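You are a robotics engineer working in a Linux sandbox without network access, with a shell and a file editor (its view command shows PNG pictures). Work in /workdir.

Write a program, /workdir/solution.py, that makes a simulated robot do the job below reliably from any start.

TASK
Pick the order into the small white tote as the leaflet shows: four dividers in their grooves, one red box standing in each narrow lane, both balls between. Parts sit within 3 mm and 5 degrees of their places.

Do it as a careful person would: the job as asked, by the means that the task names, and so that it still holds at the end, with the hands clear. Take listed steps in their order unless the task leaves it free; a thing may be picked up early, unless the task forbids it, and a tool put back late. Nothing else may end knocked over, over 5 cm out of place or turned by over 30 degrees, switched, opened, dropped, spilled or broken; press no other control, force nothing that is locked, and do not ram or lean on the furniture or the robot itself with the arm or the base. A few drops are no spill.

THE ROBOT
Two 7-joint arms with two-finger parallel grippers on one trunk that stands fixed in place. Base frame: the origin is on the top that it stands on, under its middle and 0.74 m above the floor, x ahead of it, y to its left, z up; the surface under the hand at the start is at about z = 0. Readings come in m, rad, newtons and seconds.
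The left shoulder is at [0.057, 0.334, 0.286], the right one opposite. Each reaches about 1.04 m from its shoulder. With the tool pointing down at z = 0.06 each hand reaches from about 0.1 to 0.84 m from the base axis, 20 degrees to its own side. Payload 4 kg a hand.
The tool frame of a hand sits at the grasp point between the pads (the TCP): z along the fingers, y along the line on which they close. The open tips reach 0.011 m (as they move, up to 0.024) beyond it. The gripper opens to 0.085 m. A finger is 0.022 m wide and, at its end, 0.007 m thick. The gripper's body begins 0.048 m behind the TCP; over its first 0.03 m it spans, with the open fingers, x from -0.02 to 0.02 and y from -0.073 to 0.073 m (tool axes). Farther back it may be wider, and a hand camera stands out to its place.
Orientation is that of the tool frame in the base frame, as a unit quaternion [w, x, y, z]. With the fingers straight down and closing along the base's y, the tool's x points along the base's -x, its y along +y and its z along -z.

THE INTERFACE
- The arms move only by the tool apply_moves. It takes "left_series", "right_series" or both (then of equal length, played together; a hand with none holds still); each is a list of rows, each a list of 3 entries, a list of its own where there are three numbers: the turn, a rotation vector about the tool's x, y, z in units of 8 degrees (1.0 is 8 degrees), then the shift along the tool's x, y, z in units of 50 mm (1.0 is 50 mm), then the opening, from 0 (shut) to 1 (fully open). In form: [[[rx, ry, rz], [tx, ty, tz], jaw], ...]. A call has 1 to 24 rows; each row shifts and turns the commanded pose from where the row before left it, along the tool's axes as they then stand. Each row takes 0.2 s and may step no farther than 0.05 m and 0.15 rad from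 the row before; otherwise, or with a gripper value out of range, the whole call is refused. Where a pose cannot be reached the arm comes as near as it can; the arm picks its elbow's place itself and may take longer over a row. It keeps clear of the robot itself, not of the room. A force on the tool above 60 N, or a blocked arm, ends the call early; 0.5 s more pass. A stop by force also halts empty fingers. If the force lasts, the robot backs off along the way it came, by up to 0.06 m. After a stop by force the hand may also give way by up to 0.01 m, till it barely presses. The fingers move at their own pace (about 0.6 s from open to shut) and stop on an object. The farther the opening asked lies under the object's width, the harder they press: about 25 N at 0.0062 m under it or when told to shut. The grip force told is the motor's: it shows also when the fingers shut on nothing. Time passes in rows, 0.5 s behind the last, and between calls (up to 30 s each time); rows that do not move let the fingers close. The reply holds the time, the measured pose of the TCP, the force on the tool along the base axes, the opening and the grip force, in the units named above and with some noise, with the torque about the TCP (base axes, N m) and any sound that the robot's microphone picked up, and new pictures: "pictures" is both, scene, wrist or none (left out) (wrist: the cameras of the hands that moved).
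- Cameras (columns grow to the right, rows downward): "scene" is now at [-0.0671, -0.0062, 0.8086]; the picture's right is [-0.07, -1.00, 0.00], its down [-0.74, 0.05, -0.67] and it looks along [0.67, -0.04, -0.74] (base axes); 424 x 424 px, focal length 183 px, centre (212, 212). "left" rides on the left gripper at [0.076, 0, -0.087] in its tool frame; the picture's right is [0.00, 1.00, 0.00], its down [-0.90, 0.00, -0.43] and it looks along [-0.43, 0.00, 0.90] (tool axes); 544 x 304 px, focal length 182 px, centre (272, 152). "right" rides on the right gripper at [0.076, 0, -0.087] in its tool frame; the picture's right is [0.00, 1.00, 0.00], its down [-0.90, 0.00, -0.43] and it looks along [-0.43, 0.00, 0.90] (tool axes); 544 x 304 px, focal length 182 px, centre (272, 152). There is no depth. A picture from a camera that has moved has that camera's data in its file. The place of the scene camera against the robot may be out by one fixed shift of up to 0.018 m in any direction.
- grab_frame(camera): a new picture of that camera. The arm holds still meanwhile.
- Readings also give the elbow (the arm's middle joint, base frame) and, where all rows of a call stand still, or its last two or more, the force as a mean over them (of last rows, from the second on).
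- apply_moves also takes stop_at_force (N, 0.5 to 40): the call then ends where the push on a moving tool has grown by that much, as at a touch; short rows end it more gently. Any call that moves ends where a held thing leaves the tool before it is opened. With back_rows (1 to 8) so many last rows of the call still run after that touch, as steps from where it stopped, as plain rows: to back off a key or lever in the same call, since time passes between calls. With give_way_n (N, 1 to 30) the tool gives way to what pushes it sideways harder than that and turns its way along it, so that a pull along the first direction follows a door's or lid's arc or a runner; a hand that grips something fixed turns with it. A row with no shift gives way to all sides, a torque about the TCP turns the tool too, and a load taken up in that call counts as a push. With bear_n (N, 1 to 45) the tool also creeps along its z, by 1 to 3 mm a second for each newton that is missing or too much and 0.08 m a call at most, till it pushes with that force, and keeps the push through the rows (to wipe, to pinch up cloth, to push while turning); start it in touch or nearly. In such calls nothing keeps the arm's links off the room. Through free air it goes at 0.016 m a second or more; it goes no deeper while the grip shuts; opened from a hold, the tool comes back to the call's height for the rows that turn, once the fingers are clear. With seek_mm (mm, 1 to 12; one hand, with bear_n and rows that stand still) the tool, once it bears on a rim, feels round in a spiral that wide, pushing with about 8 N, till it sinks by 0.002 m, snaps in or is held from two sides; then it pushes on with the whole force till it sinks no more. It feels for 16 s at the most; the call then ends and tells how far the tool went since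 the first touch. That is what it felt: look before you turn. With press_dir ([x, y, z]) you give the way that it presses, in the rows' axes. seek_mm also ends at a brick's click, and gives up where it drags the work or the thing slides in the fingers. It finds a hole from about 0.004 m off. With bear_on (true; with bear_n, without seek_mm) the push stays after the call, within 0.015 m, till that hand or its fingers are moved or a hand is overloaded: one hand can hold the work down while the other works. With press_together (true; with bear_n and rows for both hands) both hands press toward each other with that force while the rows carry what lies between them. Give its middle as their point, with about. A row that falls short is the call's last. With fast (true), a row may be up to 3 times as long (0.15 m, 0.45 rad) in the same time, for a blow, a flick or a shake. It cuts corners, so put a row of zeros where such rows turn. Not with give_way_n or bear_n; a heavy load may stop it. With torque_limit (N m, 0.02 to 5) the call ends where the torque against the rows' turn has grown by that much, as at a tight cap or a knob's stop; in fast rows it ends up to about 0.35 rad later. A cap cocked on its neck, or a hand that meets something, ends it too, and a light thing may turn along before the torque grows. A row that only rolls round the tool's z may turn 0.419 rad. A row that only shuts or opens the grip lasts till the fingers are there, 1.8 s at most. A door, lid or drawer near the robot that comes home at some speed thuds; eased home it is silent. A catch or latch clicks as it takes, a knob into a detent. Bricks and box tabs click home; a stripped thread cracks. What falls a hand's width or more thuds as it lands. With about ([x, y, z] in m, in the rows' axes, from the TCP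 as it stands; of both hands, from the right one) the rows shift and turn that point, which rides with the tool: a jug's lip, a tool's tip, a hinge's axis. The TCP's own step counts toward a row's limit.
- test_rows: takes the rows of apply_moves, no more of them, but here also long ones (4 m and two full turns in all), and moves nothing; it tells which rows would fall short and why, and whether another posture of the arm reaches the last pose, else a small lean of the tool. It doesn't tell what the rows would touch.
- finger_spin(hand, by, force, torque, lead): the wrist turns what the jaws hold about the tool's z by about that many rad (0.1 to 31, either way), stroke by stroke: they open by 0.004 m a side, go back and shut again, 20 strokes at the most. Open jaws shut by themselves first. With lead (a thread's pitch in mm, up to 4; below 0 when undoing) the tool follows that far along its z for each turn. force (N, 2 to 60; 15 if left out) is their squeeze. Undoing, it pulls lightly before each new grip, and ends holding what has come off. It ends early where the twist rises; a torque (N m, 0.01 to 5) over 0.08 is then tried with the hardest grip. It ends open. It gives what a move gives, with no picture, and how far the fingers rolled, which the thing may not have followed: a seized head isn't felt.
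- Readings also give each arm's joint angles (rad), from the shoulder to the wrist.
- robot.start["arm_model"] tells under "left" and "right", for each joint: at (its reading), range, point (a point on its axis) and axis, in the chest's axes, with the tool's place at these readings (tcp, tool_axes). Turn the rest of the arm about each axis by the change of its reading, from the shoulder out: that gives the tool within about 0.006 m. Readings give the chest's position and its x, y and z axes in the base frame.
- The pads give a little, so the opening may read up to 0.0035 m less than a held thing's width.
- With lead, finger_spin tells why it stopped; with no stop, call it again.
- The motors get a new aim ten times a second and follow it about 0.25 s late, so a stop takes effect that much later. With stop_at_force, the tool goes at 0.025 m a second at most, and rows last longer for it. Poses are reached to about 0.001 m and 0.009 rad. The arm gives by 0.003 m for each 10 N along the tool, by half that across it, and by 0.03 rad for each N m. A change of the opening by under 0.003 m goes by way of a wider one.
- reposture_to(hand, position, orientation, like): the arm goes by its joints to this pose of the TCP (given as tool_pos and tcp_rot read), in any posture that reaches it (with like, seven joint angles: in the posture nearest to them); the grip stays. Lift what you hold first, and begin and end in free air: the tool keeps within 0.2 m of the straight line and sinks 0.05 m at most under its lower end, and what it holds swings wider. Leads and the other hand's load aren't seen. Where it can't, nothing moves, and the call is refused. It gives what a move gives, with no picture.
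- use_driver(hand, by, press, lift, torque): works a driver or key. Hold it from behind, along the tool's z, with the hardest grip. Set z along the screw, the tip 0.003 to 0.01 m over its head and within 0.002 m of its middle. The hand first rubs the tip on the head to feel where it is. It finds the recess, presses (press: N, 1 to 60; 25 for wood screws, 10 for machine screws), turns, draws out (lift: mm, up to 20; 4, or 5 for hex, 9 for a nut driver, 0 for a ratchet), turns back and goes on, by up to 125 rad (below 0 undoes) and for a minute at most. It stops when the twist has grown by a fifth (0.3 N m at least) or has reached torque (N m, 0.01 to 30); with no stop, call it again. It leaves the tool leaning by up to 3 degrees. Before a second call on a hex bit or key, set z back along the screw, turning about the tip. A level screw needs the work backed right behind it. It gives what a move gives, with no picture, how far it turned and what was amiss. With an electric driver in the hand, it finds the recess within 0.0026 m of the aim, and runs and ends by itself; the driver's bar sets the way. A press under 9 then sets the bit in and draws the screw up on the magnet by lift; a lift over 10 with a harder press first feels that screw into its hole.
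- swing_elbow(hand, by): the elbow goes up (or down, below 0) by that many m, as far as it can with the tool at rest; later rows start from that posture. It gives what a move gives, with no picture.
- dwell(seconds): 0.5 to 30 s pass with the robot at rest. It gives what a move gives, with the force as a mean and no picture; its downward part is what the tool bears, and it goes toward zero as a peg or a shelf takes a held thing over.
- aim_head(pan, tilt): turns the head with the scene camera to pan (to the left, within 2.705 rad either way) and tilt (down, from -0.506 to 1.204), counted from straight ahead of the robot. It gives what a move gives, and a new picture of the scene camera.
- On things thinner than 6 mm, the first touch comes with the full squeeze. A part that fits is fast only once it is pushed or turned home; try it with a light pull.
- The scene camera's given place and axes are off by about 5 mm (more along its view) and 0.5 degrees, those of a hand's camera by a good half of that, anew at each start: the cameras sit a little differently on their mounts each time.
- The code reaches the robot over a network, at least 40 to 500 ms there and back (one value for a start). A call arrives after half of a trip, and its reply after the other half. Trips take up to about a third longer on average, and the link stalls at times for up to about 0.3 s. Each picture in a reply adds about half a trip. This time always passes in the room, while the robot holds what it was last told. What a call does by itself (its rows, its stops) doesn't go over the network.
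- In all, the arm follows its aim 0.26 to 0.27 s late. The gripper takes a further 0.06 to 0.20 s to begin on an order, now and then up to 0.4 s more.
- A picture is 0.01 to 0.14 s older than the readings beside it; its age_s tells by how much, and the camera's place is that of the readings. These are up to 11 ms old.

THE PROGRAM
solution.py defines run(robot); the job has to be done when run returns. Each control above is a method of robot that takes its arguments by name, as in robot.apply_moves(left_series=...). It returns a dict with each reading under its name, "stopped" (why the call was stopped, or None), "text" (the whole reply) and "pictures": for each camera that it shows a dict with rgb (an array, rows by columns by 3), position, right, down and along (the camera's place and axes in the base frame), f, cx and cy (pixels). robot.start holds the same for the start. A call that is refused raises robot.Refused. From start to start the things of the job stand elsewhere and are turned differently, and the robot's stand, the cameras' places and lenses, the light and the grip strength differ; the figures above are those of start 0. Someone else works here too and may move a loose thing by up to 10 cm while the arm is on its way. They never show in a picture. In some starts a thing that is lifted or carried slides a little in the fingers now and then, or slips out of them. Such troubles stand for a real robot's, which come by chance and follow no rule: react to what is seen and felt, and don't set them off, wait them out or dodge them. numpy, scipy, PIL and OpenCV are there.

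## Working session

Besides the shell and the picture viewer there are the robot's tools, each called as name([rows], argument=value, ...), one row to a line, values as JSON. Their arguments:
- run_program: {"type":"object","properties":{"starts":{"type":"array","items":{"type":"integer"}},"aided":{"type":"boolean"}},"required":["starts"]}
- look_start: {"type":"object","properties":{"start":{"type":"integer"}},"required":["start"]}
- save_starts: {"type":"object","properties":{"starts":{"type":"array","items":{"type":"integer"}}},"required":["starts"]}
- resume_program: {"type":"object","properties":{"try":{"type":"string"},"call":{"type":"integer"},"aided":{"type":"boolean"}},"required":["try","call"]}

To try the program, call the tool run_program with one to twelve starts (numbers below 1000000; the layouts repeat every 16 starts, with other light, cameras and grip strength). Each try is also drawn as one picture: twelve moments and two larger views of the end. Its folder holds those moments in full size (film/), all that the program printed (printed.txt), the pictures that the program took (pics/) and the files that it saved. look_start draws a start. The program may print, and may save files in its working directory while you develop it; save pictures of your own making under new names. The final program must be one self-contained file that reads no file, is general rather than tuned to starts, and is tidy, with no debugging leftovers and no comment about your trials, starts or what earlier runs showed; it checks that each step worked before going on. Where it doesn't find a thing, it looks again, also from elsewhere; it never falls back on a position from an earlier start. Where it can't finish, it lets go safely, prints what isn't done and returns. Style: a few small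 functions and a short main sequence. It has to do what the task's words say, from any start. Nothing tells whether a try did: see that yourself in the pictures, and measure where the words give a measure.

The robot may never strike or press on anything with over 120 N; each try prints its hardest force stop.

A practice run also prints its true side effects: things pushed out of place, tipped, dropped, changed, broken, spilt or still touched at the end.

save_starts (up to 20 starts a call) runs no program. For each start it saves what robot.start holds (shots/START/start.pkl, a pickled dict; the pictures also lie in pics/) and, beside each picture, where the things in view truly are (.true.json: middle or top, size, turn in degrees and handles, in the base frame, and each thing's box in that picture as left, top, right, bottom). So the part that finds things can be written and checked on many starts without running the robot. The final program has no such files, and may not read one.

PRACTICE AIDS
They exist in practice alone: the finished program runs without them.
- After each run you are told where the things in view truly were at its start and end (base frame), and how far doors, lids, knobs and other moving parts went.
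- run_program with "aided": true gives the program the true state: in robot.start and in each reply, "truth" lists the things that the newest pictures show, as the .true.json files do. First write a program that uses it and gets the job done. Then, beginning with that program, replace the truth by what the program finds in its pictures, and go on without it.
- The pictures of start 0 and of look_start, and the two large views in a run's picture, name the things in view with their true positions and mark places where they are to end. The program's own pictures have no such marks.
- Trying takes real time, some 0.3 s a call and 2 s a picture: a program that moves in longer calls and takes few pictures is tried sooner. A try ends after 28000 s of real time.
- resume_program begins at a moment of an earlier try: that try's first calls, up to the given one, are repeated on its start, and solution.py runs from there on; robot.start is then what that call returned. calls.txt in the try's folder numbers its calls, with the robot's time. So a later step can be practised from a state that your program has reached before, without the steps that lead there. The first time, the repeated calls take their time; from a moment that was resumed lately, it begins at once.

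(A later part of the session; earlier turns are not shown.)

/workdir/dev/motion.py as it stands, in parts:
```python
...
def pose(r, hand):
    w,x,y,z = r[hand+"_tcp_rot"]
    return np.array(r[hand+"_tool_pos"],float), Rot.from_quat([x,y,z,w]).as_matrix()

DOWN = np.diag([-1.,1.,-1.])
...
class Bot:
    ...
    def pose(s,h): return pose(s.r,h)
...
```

```bash
cd /workdir/runs/006_start8; cat printed.txt | sed -e 's/stopped stopped in/STOP/; s/(left hand): the force.*//; s/(right hand): the force.*//; s/F \[[^]]*\]//; s/  */ /g' | awk 'NR<28 || (NR>62 && NR<125)' | cut -c1-330
```

```text
{'stopped': None, 'text': 'every row is in reach', 'every row is in reach': '', 'truth': [{'name': 'short divider', 'centre': [0.44, 0.209, 0.036], 'size': [0.003, 0.124, 0.062], 'yaw': 90.0, 'tilt': 3, 'foot_top_z': [0.005, 0.067]}, {'name': 'short divider', 'centre': [0.44, 0.251, 0.036], 'size': [0.003, 0.124, 0.062], 'yaw': 
r [ 475. -280. 250.] d159 n4 err [-0.3 -2.1 0.7] [0.11 0. 0. ] w 0.0851 j7 2.78 t 2.2
l [440. 209. 170.] d193 n5 err [-2.9 -4. 1.4] [0.11 0.23 0. ] w 0.0256 j7 2.592 t 4.1
l [440. 209. 105.] d65 n2 err [-0.4 -2.3 1.5] [0.11 0.23 0. ] w 0.0256 j7 2.524 t 5.5
TRUTH pre0 [([-35, 209, 36], 90, 3), ([-35, 251, 36], 90, 3), ([-35, 299, 36], 90, 3), ([-35, 341, 36], 90, 3)]
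l [440. 209. 67.] d38 n2 err [ 0.3 -1.9 2. ] [0.11 0.23 0. ] w 0.0256 j7 2.499 t 7.5
l [440. 209. 67.] d0 n1 err [ 0.5 -1.9 2.3] [0.11 0.11 0. ] w 0.0035 j7 2.498 t 9.1
l [440. 209. 170.] d103 n6 err [ 0.8 -0.2 1.2] [0.11 0.11 0.11] w 0.0035 j7 2.599 t 11.2
l [475. -70. 170.] d281 n8 err [ 3.5 -0.4 -0.9] [-0.23 -0.11 0. ] w 0.0035 j7 2.169 t 14.0
l [475. -70. 142.] d28 n1 err [ 4.8 -0.6 -1.5] [-0.11 0. 0.11] w 0.0035 j7 2.159 t 15.2
TRUTH over0 [([4, -71, 107], 90, 0), ([-35, 251, 36], 90, 3), ([-35, 299, 36], 90, 3), ([-35, 341, 36], 90, 3)]
l [475. -70. 120.] d22 n5 err [ 0.6 -0.7 -0.3] [0. 0. 0.] w 0.0035 j7 2.143 t 17.9
STOP row 12 
l [475. -70. 60.] d60 n12 err [ 0.5 -0.2 9.5] [0. 0.11 0. ] w 0.0035 j7 2.133 t 21.2
l [475. -70. 69.5] d0 n1 err [ 0.7 -0.2 -0.1] [0. 0.11 0. ] w 0.013 j7 2.133 t 22.8
l [475. -70. 169.5] d100 n3 err [ 3.4 0.3 -0.9] [-0.23 0.11 0. ] w 0.013 j7 2.173 t 24.4
l [440. 251. 170.] d323 n9 err [-2.1 2.6 2. ] [-0.34 0. 0. ] w 0.0261 j7 2.717 t 27.1
l [440. 251. 105.] d65 n2 err [-0.5 1. 0.1] [0. 0.23 0. ] w 0.0261 j7 2.627 t 28.5
TRUTH pre1 [([0, -70, 36], 90, 0), ([-35, 251, 36], 90, 3), ([-35, 299, 36], 90, 3), ([-35, 341, 36], 90, 3)]
l [440. 251. 67.] d38 n2 err [-0.9 0.6 0.9] [-0.11 0.11 0. ] w 0.0261 j7 2.599 t 30.5
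l [440. 251. 67.] d0 n1 err [-1. 0.8 1.3] [-0.11 0. 0. ] w 0.0032 j7 2.599 t 32.0
l [440. 251. 170.] d103 n6 err [0.5 0.5 1.4] [-0.11 0. 0. ] w 0.0032 j7 2.709 t 34.2
l [475. -35. 170.] d288 n8 err [-1.2 -3.3 0.6] [0.11 0.11 0.11] w 0.0032 j7 2.185 t 36.8
l [475. -35. 142.] d28 n1 err [ 0.8 -0.6 2.5] [-0.11 0. 0. ] w 0.0032 j7 2.18 t 37.9
TRUTH over1 [([0, -70, 36], 90, 0), ([1, -36, 108], 90, 0), ([-35, 299, 36], 90, 3), ([-35, 341, 36], 90, 3)]
l [475. -35. 120.] d22 n5 err [ 0.5 0. -0.7] [0. 0.11 0. ] w 0.0032 j7 2.168 t 40.6
STOP row 12 
TRUTH bpre0 [([0, -372, 50], -180, 90), ([0, -317, 50], -180, 90), ([0, -262, 50], -180, 90), ([0, -207, 50], -180, 90)]
r [ 475. -207. 97.] d38 n2 err [-0.9 -4.1 3.2] [ 0. 0. -0.11] w 0.0384 j7 2.442 t 99.7
r [ 475. -207. 97.] d0 n1 err [-0.7 -3.8 3.3] [ 0.11 -0.11 0. ] w 0.0198 j7 2.442 t 101.3
r [ 475. -207. 210.] d113 n6 err [-0.6 -0.3 1. ] [ 0. -0.11 0. ] w 0.0198 j7 2.546 t 103.4
r [475. 87.5 210. ] d294 n8 err [ 0.7 -2.8 0.5] [-0.11 -0.11 -0.11] w 0.0198 j7 2.098 t 106.0
r [475. 87.5 190. ] d20 n1 err [-0.7 -3. 0.9] [ 0. -0.11 -0.11] w 0.0198 j7 2.087 t 107.2
TRUTH bover0 [([0, -372, 50], -180, 90), ([0, -317, 50], -180, 90), ([0, -262, 50], -180, 90), ([0, 85, 141], 180, 89)]
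STOP row 20 
r [475. 87.5 90. ] d100 n20 err [-0.5 -2.1 9.9] [ 0. -0.11 -0.11] w 0.0198 j7 2.039 t 112.8
r [475. 87.5 99.9] d0 n1 err [-0.4 -2.1 -0.1] [ 0. -0.11 -0.11] w 0.0262 j7 2.039 t 114.2
r [475. 87.5 209.9] d110 n3 err [-2.2 -2.4 -0.4] [ 0. -0.11 -0.11] w 0.0262 j7 2.091 t 116.5
r [ 475. -262. 210.] d350 n9 err [-2.1 2.9 -0.6] [ 0. -0.11 0. ] w 0.0379 j7 2.66 t 120.1
r [ 475. -262. 135.] d75 n2 err [-1.2 -1. -1.1] [ 0. -0.11 0. ] w 0.0379 j7 2.581 t 122.2
TRUTH bpre1 [([0, -372, 50], -180, 90), ([0, -317, 50], -180, 90), ([0, -262, 50], -180, 90), ([0, 86, 50], 180, 90)]
r [ 475. -262. 97.] d38 n2 err [-2. -1.1 -0.8] [ 0. 0. -0.11] w 0.0379 j7 2.548 t 124.2
r [ 475. -262. 97.] d0 n1 err [-2. -1.5 0. ] [ 0. -0.11 0. ] w 0.0195 j7 2.548 t 125.8
r [ 475. -262. 210.] d113 n6 err [-0.4 -2.4 0.2] [ 0. -0.11 -0.11] w 0.0195 j7 2.677 t 128.1
r [475. 52.5 210. ] d314 n8 err [-0.8 -2. 0.3] [-0.11 -0.11 -0.11] w 0.0195 j7 2.107 t 130.8
r [475. 52.5 190. ] d20 n1 err [ 0.9 -2.3 -0.2] [ 0. -0.11 -0.11] w 0.0195 j7 2.1 t 132.0
TRUTH bover1 [([0, -372, 50], -180, 90), ([0, -317, 50], -180, 90), ([3, 51, 143], -180, 89), ([0, 86, 50], 180, 90)]
STOP row 20 
r [475. 52.5 90. ] d100 n20 err [ 0.2 -1.5 6.7] [ 0. -0.11 0. ] w 0.0195 j7 2.054 t 137.7
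r [475. 52.5 96.7] d0 n1 err [ 0.3 -1.5 -0.1] [ 0. -0.11 0. ] w 0.0261 j7 2.054 t 139.2
r [475. 52.5 206.7] d110 n3 err [ 0.4 -1.1 -0.3] [ 0. -0.11 0. ] w 0.0261 j7 2.114 t 141.5
r [ 475. -317. 210.] d370 n10 err [4.5 2.2 0.1] [ 0. -0.11 0. ] w 0.0379 j7 2.791 t 145.2
r [ 475. -317. 135.] d75 n2 err [ 1.2 1.2 -0.2] [ 0. -0.11 0. ] w 0.0379 j7 2.719 t 147.4
TRUTH bpre2 [([0, -372, 50], -180, 90), ([0, -317, 50], -180, 90), ([2, 51, 50], -180, 90), ([0, 86, 50], 180, 90)]
r [ 475. -317. 97.] d38 n2 err [-1.4 -0.1 -0.8] [0. 0. 0.] w 0.0379 j7 2.669 t 149.4
r [ 475. -317. 97.] d0 n1 err [-1. 0. 0.1] [ 0. -0.11 0. ] w 0.0198 j7 2.67 t 151.0
r [ 475. -317. 210.] d113 n6 err [-1. -2.4 -0.2] [ 0. -0.11 0. ] w 0.0198 j7 2.805 t 153.1
r [475. -52.5 210. ] d264 n7 err [ 1.4 -2.2 1.7] [ 0. -0.11 0. ] w 0.0198 j7 2.232 t 155.7
r [475. -52.5 190. ] d20 n1 err [ 3.1 -2.3 2.4] [ 0. -0.11 0. ] w 0.0198 j7 2.232 t 156.8
TRUTH bover2 [([0, -372, 50], -180, 90), ([4, -55, 145], -180, 90), ([2, 51, 50], -180, 90), ([0, 86, 50], 180, 90)]
STOP row 20 
r [475. -52.5 90. ] d100 n20 err [ 0.6 -1.8 7.1] [ 0. -0.11 0. ] w 0.0198 j7 2.152 t 162.5
r [475. -52.5 97.1] d0 n1 err [ 0.7 -0.6 -0.2] [-0.11 -0.11 0. ] w 0.026 j7 2.15 t 164.0
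r [475. -52.5 207.1] d110 n3 err [-2.3 -1.7 -0.2] [ 0. -0.23 0. ] w 0.026 j7 2.227 t 165.6
r [ 475. -372. 210.] d320 n8 err [ 1.4 0.1 -1.4] [-0.11 -0.11 0. ] w 0.0378 j7 2.922 t 168.9
r [ 475. -372. 135.] d75 n2 err [-0.5 -0.5 -0.7] [-0.11 -0.11 0. ] w 0.0378 j7 2.852 t 171.0
TRUTH bpre3 [([0, -372, 50], -180, 90), ([2, -53, 50], -180, 90), ([2, 51, 50], -180, 90), ([0, 86, 50], 180, 90)]
r [ 475. -372. 97.] d38 n2 err [ 0.7 -1.9 -0.2] [0. 0. 0.] w 0.0378 j7 2.805 t 173.0
r [ 475. -372. 97.] d0 n1 err [ 0.7 -1.8 0.3] [ 0. -0.11 0. ] w 0.0196 j7 2.805 t 174.8
STOP row 6 (right hand): the held thing left the tool; the commanded pose is now the measured one
r [ 475. -372. 210.] d113 n6 err [-0.3 -2.3 -8.1] [-0.11 -0.34 0. ] w 0.0 j7 2.925 t 177.1
r [475. -87.5 210. ] d285 n8 err [-1.5 -2.7 1.8] [-0.23 -0.23 0. ] w 0.0 j7 2.276 t 179.6
r [475. -87.5 190. ] d20 n1 err [-1.2 -2.4 1.8] [-0.11 -0.23 0. ] w 0.0 j7 2.264 t 180.8
TRUTH bover3 [([-1, -372, 50], -179, 90), ([2, -53, 50], -180, 90), ([2, 51, 50], -180, 90), ([0, 86, 50], 180, 90)]
r [475. -87.5 90. ] d100 n20 err [-0.9 -1.4 -2.2] [-0.11 -0.23 0. ] w 0.0 j7 2.164 t 186.5
r [475. -87.5 90. ] d0 n1 err [-1. -0.4 -1.4] [-0.11 -0.34 0.11] w 0.0277 j7 2.164 t 187.9
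r [475. -87.5 200. ] d110 n3 err [ 0.3 -2.1 1.5] [-0.11 -0.34 0. ] w 0.026 j7 2.278 t 189.6
TRUTH boxes [([-1, -372, 50], -179, 90), ([2, -56, 50], -180, 90), ([2, 50, 50], -180, 90), ([0, 84, 50], 180, 90)]
r [ 475. -280. 250.] d199 n5 err [-0.4 0.2 -0.4] [-0.11 -0.23 0. ] w 0.026 j7 2.738 t 193.0
l [595. 220. 180.] d116 n13 err [-3.3 -3.8 -4.6] [-0.08 0.24 0.16] w 0.0729 j7 1.281 t 196.5
l [595. 220. 90.] d90 n3 err [-4.2 -3.1 -6.9] [-0.16 0.16 0. ] w 0.0729 j7 1.265 t 198.1
TRUTH lpre0 [([120, 220, 29], 100, 46), ([120, 310, 29], 100, 46)]
l [595. 220. 41.] d49 n3 err [-3.8 -3. -4.8] [-0.16 0.16 0. ] w 0.0729 j7 1.255 t 200.3
l [595. 220. 41.] d0 n1 err [-4.4 -2.9 -4.4] [-0.16 0.16 0. ] w 0.0494 j7 1.255 t 201.9
l [595. 220. 160.] d119 n6 err [-0.2 -4.3 -4.2] [-0.16 0.16 0. ] w 0.0494 j7 1.286 t 204.0
l [502. 0. 160.] d239 n6 err [-1.5 -3.3 -6.1] [0.08 0.08 0.16] w 0.0494 j7 0.838 t 206.2
TRUTH lover0 [([25, 0, 148], 107, 50), ([120, 310, 29], 100, 46)]
STOP row 18 
l [502. 0. 40.] d120 n24 err [-1.8 -4.2 38.3] [-0.08 0.24 0. ] w 0.0494 j7 0.84 t 211.3
```

```bash
cd /workdir; cat dev/motion.py > solution.py; cat >> solution.py <<'EOF'

def run(robot):
    b=Bot(robot); h='left'
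    def show(tag,p):
        p1,R1=b.pose(h); print(tag,np.round((p1-p)*1000,1),np.round(np.degrees(Rot.from_matrix(R1@DOWN.T).as_rotvec()),2),b.r['time_s'])
    def shift(d,n=1,zero=0,rv=(0,0,0),**k):
        b.r=robot.apply_moves(left_series=[[[float(x)/8/n for x in DOWN.T@rv],list(map(float,DOWN.T@np.array(d)/n/.05)),1]]*n+[[[0,0,0],[0,0,0],1]]*zero,**k)
    for p in ([.475,.07,.25],[.44,.3,.25],[.475,-.05,.25]):
        p=np.array(p); shift(p-b.pose(h)[0],10); show('long',p)
        for i in range(3): b.r=robot.dwell(seconds=1); show(' dwell',p)
        for i in range(2): shift([0,0,0]); show(' zero',p)
        for i in range(4): shift(p-b.pose(h)[0]); show(' corr',p)
        for i in range(4): p=p-[0,0,.005]; shift([0,0,-.005]); show(' down5',p)
        for i in range(3): p=p-[0,0,.02]; shift([0,0,-.02],4,stop_at_force=5); show(' down20 slow',p)
        for i in range(2): p=p+[0,0,.03]; shift([0,0,.03],1); show(' up30',p)
    for i in range(4): shift([0,0,0],rv=-np.degrees(Rot.from_matrix(b.pose(h)[1]@DOWN.T).as_rotvec())); show(' rot',p)
EOF
```

```text
(no output)
```

run_program(starts=[4], aided=true)

```text
start 4: the program ran to its end; ended at 73 s after 61 calls; force stops 0; side effects: none; picture: runs/007_start4/film.png
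truly, at the start (base frame, m): short divider middle [0.44, 0.209, 0.036], turned 90.0 degrees; short divider middle [0.44, 0.251, 0.036], turned 90.0 degrees; short divider middle [0.44, 0.299, 0.036], turned 90.0 degrees; short divider middle [0.44, 0.341, 0.036], turned 90.0 degrees; small red box middle [0.475, -0.372, 0.05], turned -180.0 degrees; small red box middle [0.475, -0.317, 0.05], turned -180.0 degrees; small red box middle [0.475, -0.262, 0.05], turned -180.0 degrees; small red box middle [0.475, -0.207, 0.05], turned -180.0 degrees; toy football middle [0.595, 0.22, 0.029], turned 100.0 degrees; toy ball middle [0.595, 0.31, 0.029], turned 100.0 degrees; leaflet middle [0.21, -0.05, 0.133], turned 93.0 degrees; small order tote middle [0.475, 0.0, 0.038], turned 90.0 degrees
truly, at the end (base frame, m): short divider middle [0.44, 0.209, 0.036], turned 90.0 degrees; short divider middle [0.44, 0.251, 0.036], turned 90.0 degrees; short divider middle [0.44, 0.299, 0.036], turned 90.0 degrees; short divider middle [0.44, 0.341, 0.036], turned 90.0 degrees; small red box middle [0.475, -0.372, 0.05], turned -180.0 degrees; small red box middle [0.475, -0.317, 0.05], turned -180.0 degrees; small red box middle [0.475, -0.262, 0.05], turned -180.0 degrees; small red box middle [0.475, -0.207, 0.05], turned -180.0 degrees; toy football middle [0.595, 0.22, 0.029], turned 100.0 degrees; toy ball middle [0.595, 0.31, 0.029], turned 100.0 degrees; small order tote middle [0.475, 0.0, 0.038], turned 90.0 degrees; leaflet middle [0.21, -0.05, 0.133], turned 93.0 degrees
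.  ] 2.6
 dwell [0.4 0.1 0.1] [0. 0. 0.] 4.3
 dwell [0.4 0.1 0. ] [0. 0. 0.] 5.9
 dwell [0.4 0.1 0. ] [0. 0. 0.] 7.6
 zero [0.4 0.1 0.1] [0. 0. 0.] 8.4
 zero [0.4 0.1 0. ] [0. 0. 0.] 9.3
 corr [0.4 0.1 0. ] [0. 0. 0.] 10.2
 corr [0.4 0.  0.1] [0. 0. 0.] 11.0
 corr [-0.7  0.   0.1] [0. 0. 0.] 11.9
 corr [-0.6  0.   0. ] [0. 0. 0.] 12.8
 down5 [-0.7 -0.3 -0.2] [0.   0.   0.11] 13.6
 down5 [-0.8 -0.4 -1.3] [0. 0. 0.] 14.5
 down5 [ 0.3  0.3 -0.9] [0. 0. 0.] 15.4
 down5 [ 0.5  0.5 -0.3] [0. 0. 0.] 16.2
 down20 slow [ 0.5 -0.6  0.2] [0. 0. 0.] 17.7
 down20 slow [ 0.9 -0.1  0. ] [0.   0.   0.11] 19.2
 down20 slow [ 0.3  0.2 -0.2] [0. 0. 0.] 20.6
 up30 [0.7 1.1 0.1] [-0.11 -0.11  0.  ] 21.5
 up30 [0.  1.6 0.3] [ 0.   -0.11  0.11] 22.4
long [-1.2 -1.4  1.8] [-0.11 -0.11  0.  ] 25.0
 dwell [-1.1 -2.1  1.2] [0. 0. 0.] 26.7
 dwell [-1.1 -2.1  1.2] [0. 0. 0.] 28.3
 dwell [-1.1 -2.1  1.2] [0. 0. 0.] 29.9
 zero [-1.1 -2.1  1.2] [0. 0. 0.] 30.8
 zero [-1.1 -2.1  1.2] [0. 0. 0.] 31.7
 corr [ 0.5  0.5 -1.2] [0.   0.   0.11] 32.6
 corr [ 0.1 -0.8  0.2] [0. 0. 0.] 33.4
 corr [0.2 0.3 0.1] [0.   0.   0.11] 34.3
 corr [0.2 0.2 0.1] [0. 0. 0.] 35.2
 down5 [ 0.5 -0.3  0.3] [0. 0. 0.] 36.0
 down5 [0.1 0.2 0.1] [0.   0.11 0.  ] 36.9
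 down5 [ 0.7  0.1 -0.4] [0. 0. 0.] 37.8
 down5 [-0.5  0.2 -0.7] [0. 0. 0.] 38.6
 down20 slow [-0.2 -0.2  0.1] [0. 0. 0.] 40.1
 down20 slow [ 0.   0.5 -0.6] [0. 0. 0.] 41.6
 down20 slow [ 0.2  0.3 -0.5] [0. 0. 0.] 43.1
 up30 [ 0.   1.1 -0.5] [ 0.   -0.11  0.  ] 44.0
 up30 [ 0.1  0.5 -0.2] [ 0.   -0.11  0.11] 44.8
long [ 0.3 -0.7 -0.7] [0. 0. 0.] 48.3
 dwell [ 0.9 -0.5  0.1] [0. 0. 0.] 49.9
 dwell [ 0.9 -0.5  0. ] [0. 0. 0.] 51.5
 dwell [ 0.9 -0.5  0. ] [0. 0. 0.] 53.2
 zero [ 0.9 -0.5  0. ] [0. 0. 0.] 54.1
 zero [ 0.9 -0.5  0. ] [0. 0. 0.] 54.9
 corr [-0.4  0.4 -0.2] [0. 0. 0.] 55.8
 corr [0.7 0.4 0.1] [0. 0. 0.] 56.8
 corr [-0.3 -0.8 -0.4] [0. 0. 0.] 57.7
 corr [-0.2  0.2 -0.3] [0. 0. 0.] 59.3
 down5 [ 0.   0.1 -0.2] [0.   0.   0.11] 60.2
 down5 [-0.4  0.1  0. ] [0.11 0.   0.11] 61.1
 down5 [-0.1 -0.2  0.1] [0.   0.   0.11] 61.9
 down5 [-0.3  0.   0.7] [0. 0. 0.] 62.8
 down20 slow [-0.4  0.8 -1. ] [0. 0. 0.] 64.3
 down20 slow [0.1 1.2 0. ] [0.11 0.   0.11] 65.7
 down20 slow [-0.3  0.6 -0.7] [0.   0.   0.11] 67.2
 up30 [-0.3  0.3  0.6] [ 0.   -0.11  0.  ] 68.1
 up30 [-1.1 -0.9  0.7] [0.   0.   0.11] 69.0
 rot [-1.1 -1.   0.8] [0. 0. 0.] 69.8
 rot [-1.2 -0.9  0.7] [0. 0. 0.] 70.7
 rot [-1.2 -1.   0.8] [0. 0. 0.] 71.6
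 rot [-1.2 -0.9  0.7] [0. 0. 0.] 72.4
```

```bash
cd /workdir; head -30 runs/007_start4/printed.txt
```

```text
long [ 0.2 -0.3  0.1] [0.11 0.11 0.  ] 2.6
 dwell [0.4 0.1 0.1] [0. 0. 0.] 4.3
 dwell [0.4 0.1 0. ] [0. 0. 0.] 5.9
 dwell [0.4 0.1 0. ] [0. 0. 0.] 7.6
 zero [0.4 0.1 0.1] [0. 0. 0.] 8.4
 zero [0.4 0.1 0. ] [0. 0. 0.] 9.3
 corr [0.4 0.1 0. ] [0. 0. 0.] 10.2
 corr [0.4 0.  0.1] [0. 0. 0.] 11.0
 corr [-0.7  0.   0.1] [0. 0. 0.] 11.9
 corr [-0.6  0.   0. ] [0. 0. 0.] 12.8
 down5 [-0.7 -0.3 -0.2] [0.   0.   0.11] 13.6
 down5 [-0.8 -0.4 -1.3] [0. 0. 0.] 14.5
 down5 [ 0.3  0.3 -0.9] [0. 0. 0.] 15.4
 down5 [ 0.5  0.5 -0.3] [0. 0. 0.] 16.2
 down20 slow [ 0.5 -0.6  0.2] [0. 0. 0.] 17.7
 down20 slow [ 0.9 -0.1  0. ] [0.   0.   0.11] 19.2
 down20 slow [ 0.3  0.2 -0.2] [0. 0. 0.] 20.6
 up30 [0.7 1.1 0.1] [-0.11 -0.11  0.  ] 21.5
 up30 [0.  1.6 0.3] [ 0.   -0.11  0.11] 22.4
long [-1.2 -1.4  1.8] [-0.11 -0.11  0.  ] 25.0
 dwell [-1.1 -2.1  1.2] [0. 0. 0.] 26.7
 dwell [-1.1 -2.1  1.2] [0. 0. 0.] 28.3
 dwell [-1.1 -2.1  1.2] [0. 0. 0.] 29.9
 zero [-1.1 -2.1  1.2] [0. 0. 0.] 30.8
 zero [-1.1 -2.1  1.2] [0. 0. 0.] 31.7
 corr [ 0.5  0.5 -1.2] [0.   0.   0.11] 32.6
 corr [ 0.1 -0.8  0.2] [0. 0. 0.] 33.4
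 corr [0.2 0.3 0.1] [0.   0.   0.11] 34.3
 corr [0.2 0.2 0.1] [0. 0. 0.] 35.2
 down5 [ 0.5 -0.3  0.3] [0. 0. 0.] 36.0
```

```bash
cd /workdir
cat > dev/motion.py <<'EOF'
import numpy as np, pickle
from scipy.spatial.transform import Rotation as Rot
np.set_printoptions(suppress=True)
def pose(r, hand):
    w,x,y,z = r[hand+"_tcp_rot"]
    return np.array(r[hand+"_tool_pos"],float), Rot.from_quat([x,y,z,w]).as_matrix()

DOWN = np.diag([-1.,1.,-1.])
def Rz(a): return Rot.from_euler('z',a,degrees=True).as_matrix()
def Ry(a): return Rot.from_euler('y',a,degrees=True).as_matrix()
def Rx(a): return Rot.from_euler('x',a,degrees=True).as_matrix()

def rows_to(p0,R0,p1,R1,jaw,step=0.04,turn=0.13):
    rv = Rot.from_matrix(R0.T@R1).as_rotvec()
    n = max(1,int(np.ceil(max(np.linalg.norm(p1-p0)/step, np.linalg.norm(rv)/turn))))
    rows=[]; R=R0
    for i in range(n):
        rows.append([list(map(float,np.round(rv/n/np.radians(8),9))), list(map(float,R.T@(p1-p0)/n/0.05)), float(jaw)])
        R=R@Rot.from_rotvec(rv/n).as_matrix()
    return rows

class Bot:
    def __init__(s,robot):
        s.robot=robot; s.r=robot.start; s.jaw={'left':1,'right':1}; s.shots=[]; s.verbose=False; s.hook=None
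        s.R={h:pose(s.r,h)[1] for h in s.jaw}
    def pose(s,h): return pose(s.r,h)
    def grip(s,h,jaw):
        s.go(h,s.pose(h)[0],s.R[h],jaw)
    def go(s,h,p,R,jaw=None,pic=None,step=0.04,tol=None,**kw):
        if jaw is not None: s.jaw[h]=jaw
        p=np.array(p,float)
        for it in range(4):
            p0=s.pose(h)[0]
            rows=rows_to(p0,s.R[h],p,R,s.jaw[h],step); n=len(rows); s.R[h]=R
            while rows:
                k=dict(kw); k[h+'_series']=rows[:24]; rows=rows[24:]
                s.r=s.robot.apply_moves(**k)
                if s.r['stopped']:
                    if 'as much as was asked' not in s.r['stopped']:
                        print('STOPPED',s.r['stopped'],s.r['time_s'],s.pose(h)[0]); s.R[h]=s.pose(h)[1]
                    break
            p1,R1=s.pose(h)
            extra=[l for l in s.r['text'].split('\n') if not l.startswith(('left_','right_','time_s','chest','head','left joints','right joints','stopped'))]
            if s.verbose or extra: print(h[0],np.round(p*1000,1),'d%.0f n%d'%(1000*np.linalg.norm(p-p0),n),'err',np.round((p1-p)*1000,1),np.round(np.degrees(Rot.from_matrix(R1@R.T).as_rotvec()),2),'F',s.r[h+'_force'],'w',s.r[h+'_grip_width'],'j7',s.r[h+'_joint angles'][6],'t',s.r['time_s'],*extra)
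            if s.hook: s.hook(h)
            if s.r['stopped'] or tol is None or np.linalg.norm(p1-p)<tol: break
        if pic: s.snap(h,pic)
        return not s.r['stopped']
    def snap(s,h,name):
        r=s.robot.grab_frame(camera=h); r['state']={k:v for k,v in s.r.items() if k not in('pictures','truth')}
        s.shots.append((name,h,r))
        pickle.dump(s.shots,open('shots.pkl','wb'))
        return r
EOF
cat dev/motion.py > solution.py; cat >> solution.py <<'EOF'

def run(robot):
    b=Bot(robot)
    truth=robot.start['truth']
    tote=[x for x in truth if 'tote' in x['name']][0]; yaw=tote['yaw']-90; A=Rz(yaw); T=np.array(tote['centre'])*[1,1,0]; R=A@DOWN
    W=lambda x,y,z: T+A@np.array([x,y,z])
    L=lambda t: A.T@(np.array(t['centre'])-T)
    fmt=lambda t:(t['name'][-7:],np.round(1000*L(t)).astype(int).tolist(),round(t['yaw']-yaw),t['tilt'])
    seen=list(truth); held=[None]; last=[None]
    def hook(h):
        tr=b.r.get('truth',[]); p=b.pose(h)[0]
        for t in tr:
            if held[0] and held[0] in t['name'] and np.linalg.norm(t['centre']-p)<.06 and abs((A.T@(t['centre']-p))[1])<.012:
                v=np.r_[np.round(1000*A.T@(t['centre']-p)),t['tilt'],(t['yaw']-yaw+45)%90-45]
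                if last[0] is None or abs(v-last[0]).max()>1.5: print('   in hand',v,'z',round(p[2],3),'t',b.r['time_s'],'w',b.r[h+'_grip_width'],b.r[h+'_grasp_force']); last[0]=v
        if not held[0]:
            for t in tr:
                if not any(t['name']==u['name'] and np.linalg.norm(np.subtract(t['centre'],u['centre']))<.005 for u in seen): print('   NEW PLACE',fmt(t),'t',b.r['time_s']); seen.append(t)
    b.hook=hook
    def job(h,name,x,y,zg,jaw,shut,zc,tx,ty,zo,zend,rel,R):
        for attempt in range(2):
            b.go(h,W(x,y,zc),R,jaw)
            tr=b.snap(h,'pre '+name)['truth']
            c=[t for t in tr if name in t['name'] and np.linalg.norm(L(t)[:2]-[x,y])<.008]
            if not c: print('NOT THERE',name,x,y,[fmt(t) for t in tr if name in t['name']]); return
            q=L(c[0]); print('pick',fmt(c[0]))
            b.go(h,W(q[0],q[1],zg+.04),R,tol=.001)
            b.go(h,W(q[0],q[1],zg),R,step=.02,stop_at_force=6)
            b.grip(h,shut); held[0]=name; last[0]=None; hook(h)
            ok=b.go(h,W(q[0],q[1],zc),R,step=.02) and b.go(h,W(tx,ty,zc),R) and b.go(h,W(tx,ty,zo),R,tol=.0007)
            if ok:
                b.snap(h,'over '+name); b.snap('right' if h=='left' else 'left','side '+name)
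                b.go(h,W(tx,ty,zend),R,step=.005,stop_at_force=4); print('   seated at',b.pose(h)[0][2])
                held[0]=None; b.grip(h,rel); p=b.pose(h)[0]; b.go(h,[p[0],p[1],zc],R); return
            held[0]=None; b.robot.dwell(seconds=2); b.grip(h,1); b.go(h,b.pose(h)[0]*[1,1,0]+[0,0,.25],R)
            print('LOST',[fmt(t) for t in b.snap(h,'lost')['truth'] if name in t['name']])
    b.go('right',W(0,-.25,.22),R)
    for y,g in [(.209,-.07),(.251,-.035),(.299,.035),(.341,.07)]: job('left','divider',-.035,y,.067,.3,0,.155,0,g,.142,.06,.15,R)
    b.go('left',W(0,.28,.22),R)
    for y,g in [(-.207,.0875),(-.262,.0525),(-.317,-.0525),(-.372,-.0875)]: job('right','box',0,y,.097,.45,0,.205,0,g,.19,.09,.3,R)
    b.go('right',W(0,-.28,.25),R)
    for y,g in [(.22,.029),(.31,-.029)]: job('left','ball',.12,y,.041,.85,.45,.15,g,0,.13,.07,.64,Rz(90)@R)
    b.go('left',W(0,0,.2),R,pic='end')
EOF
```

```text
(no output)
```

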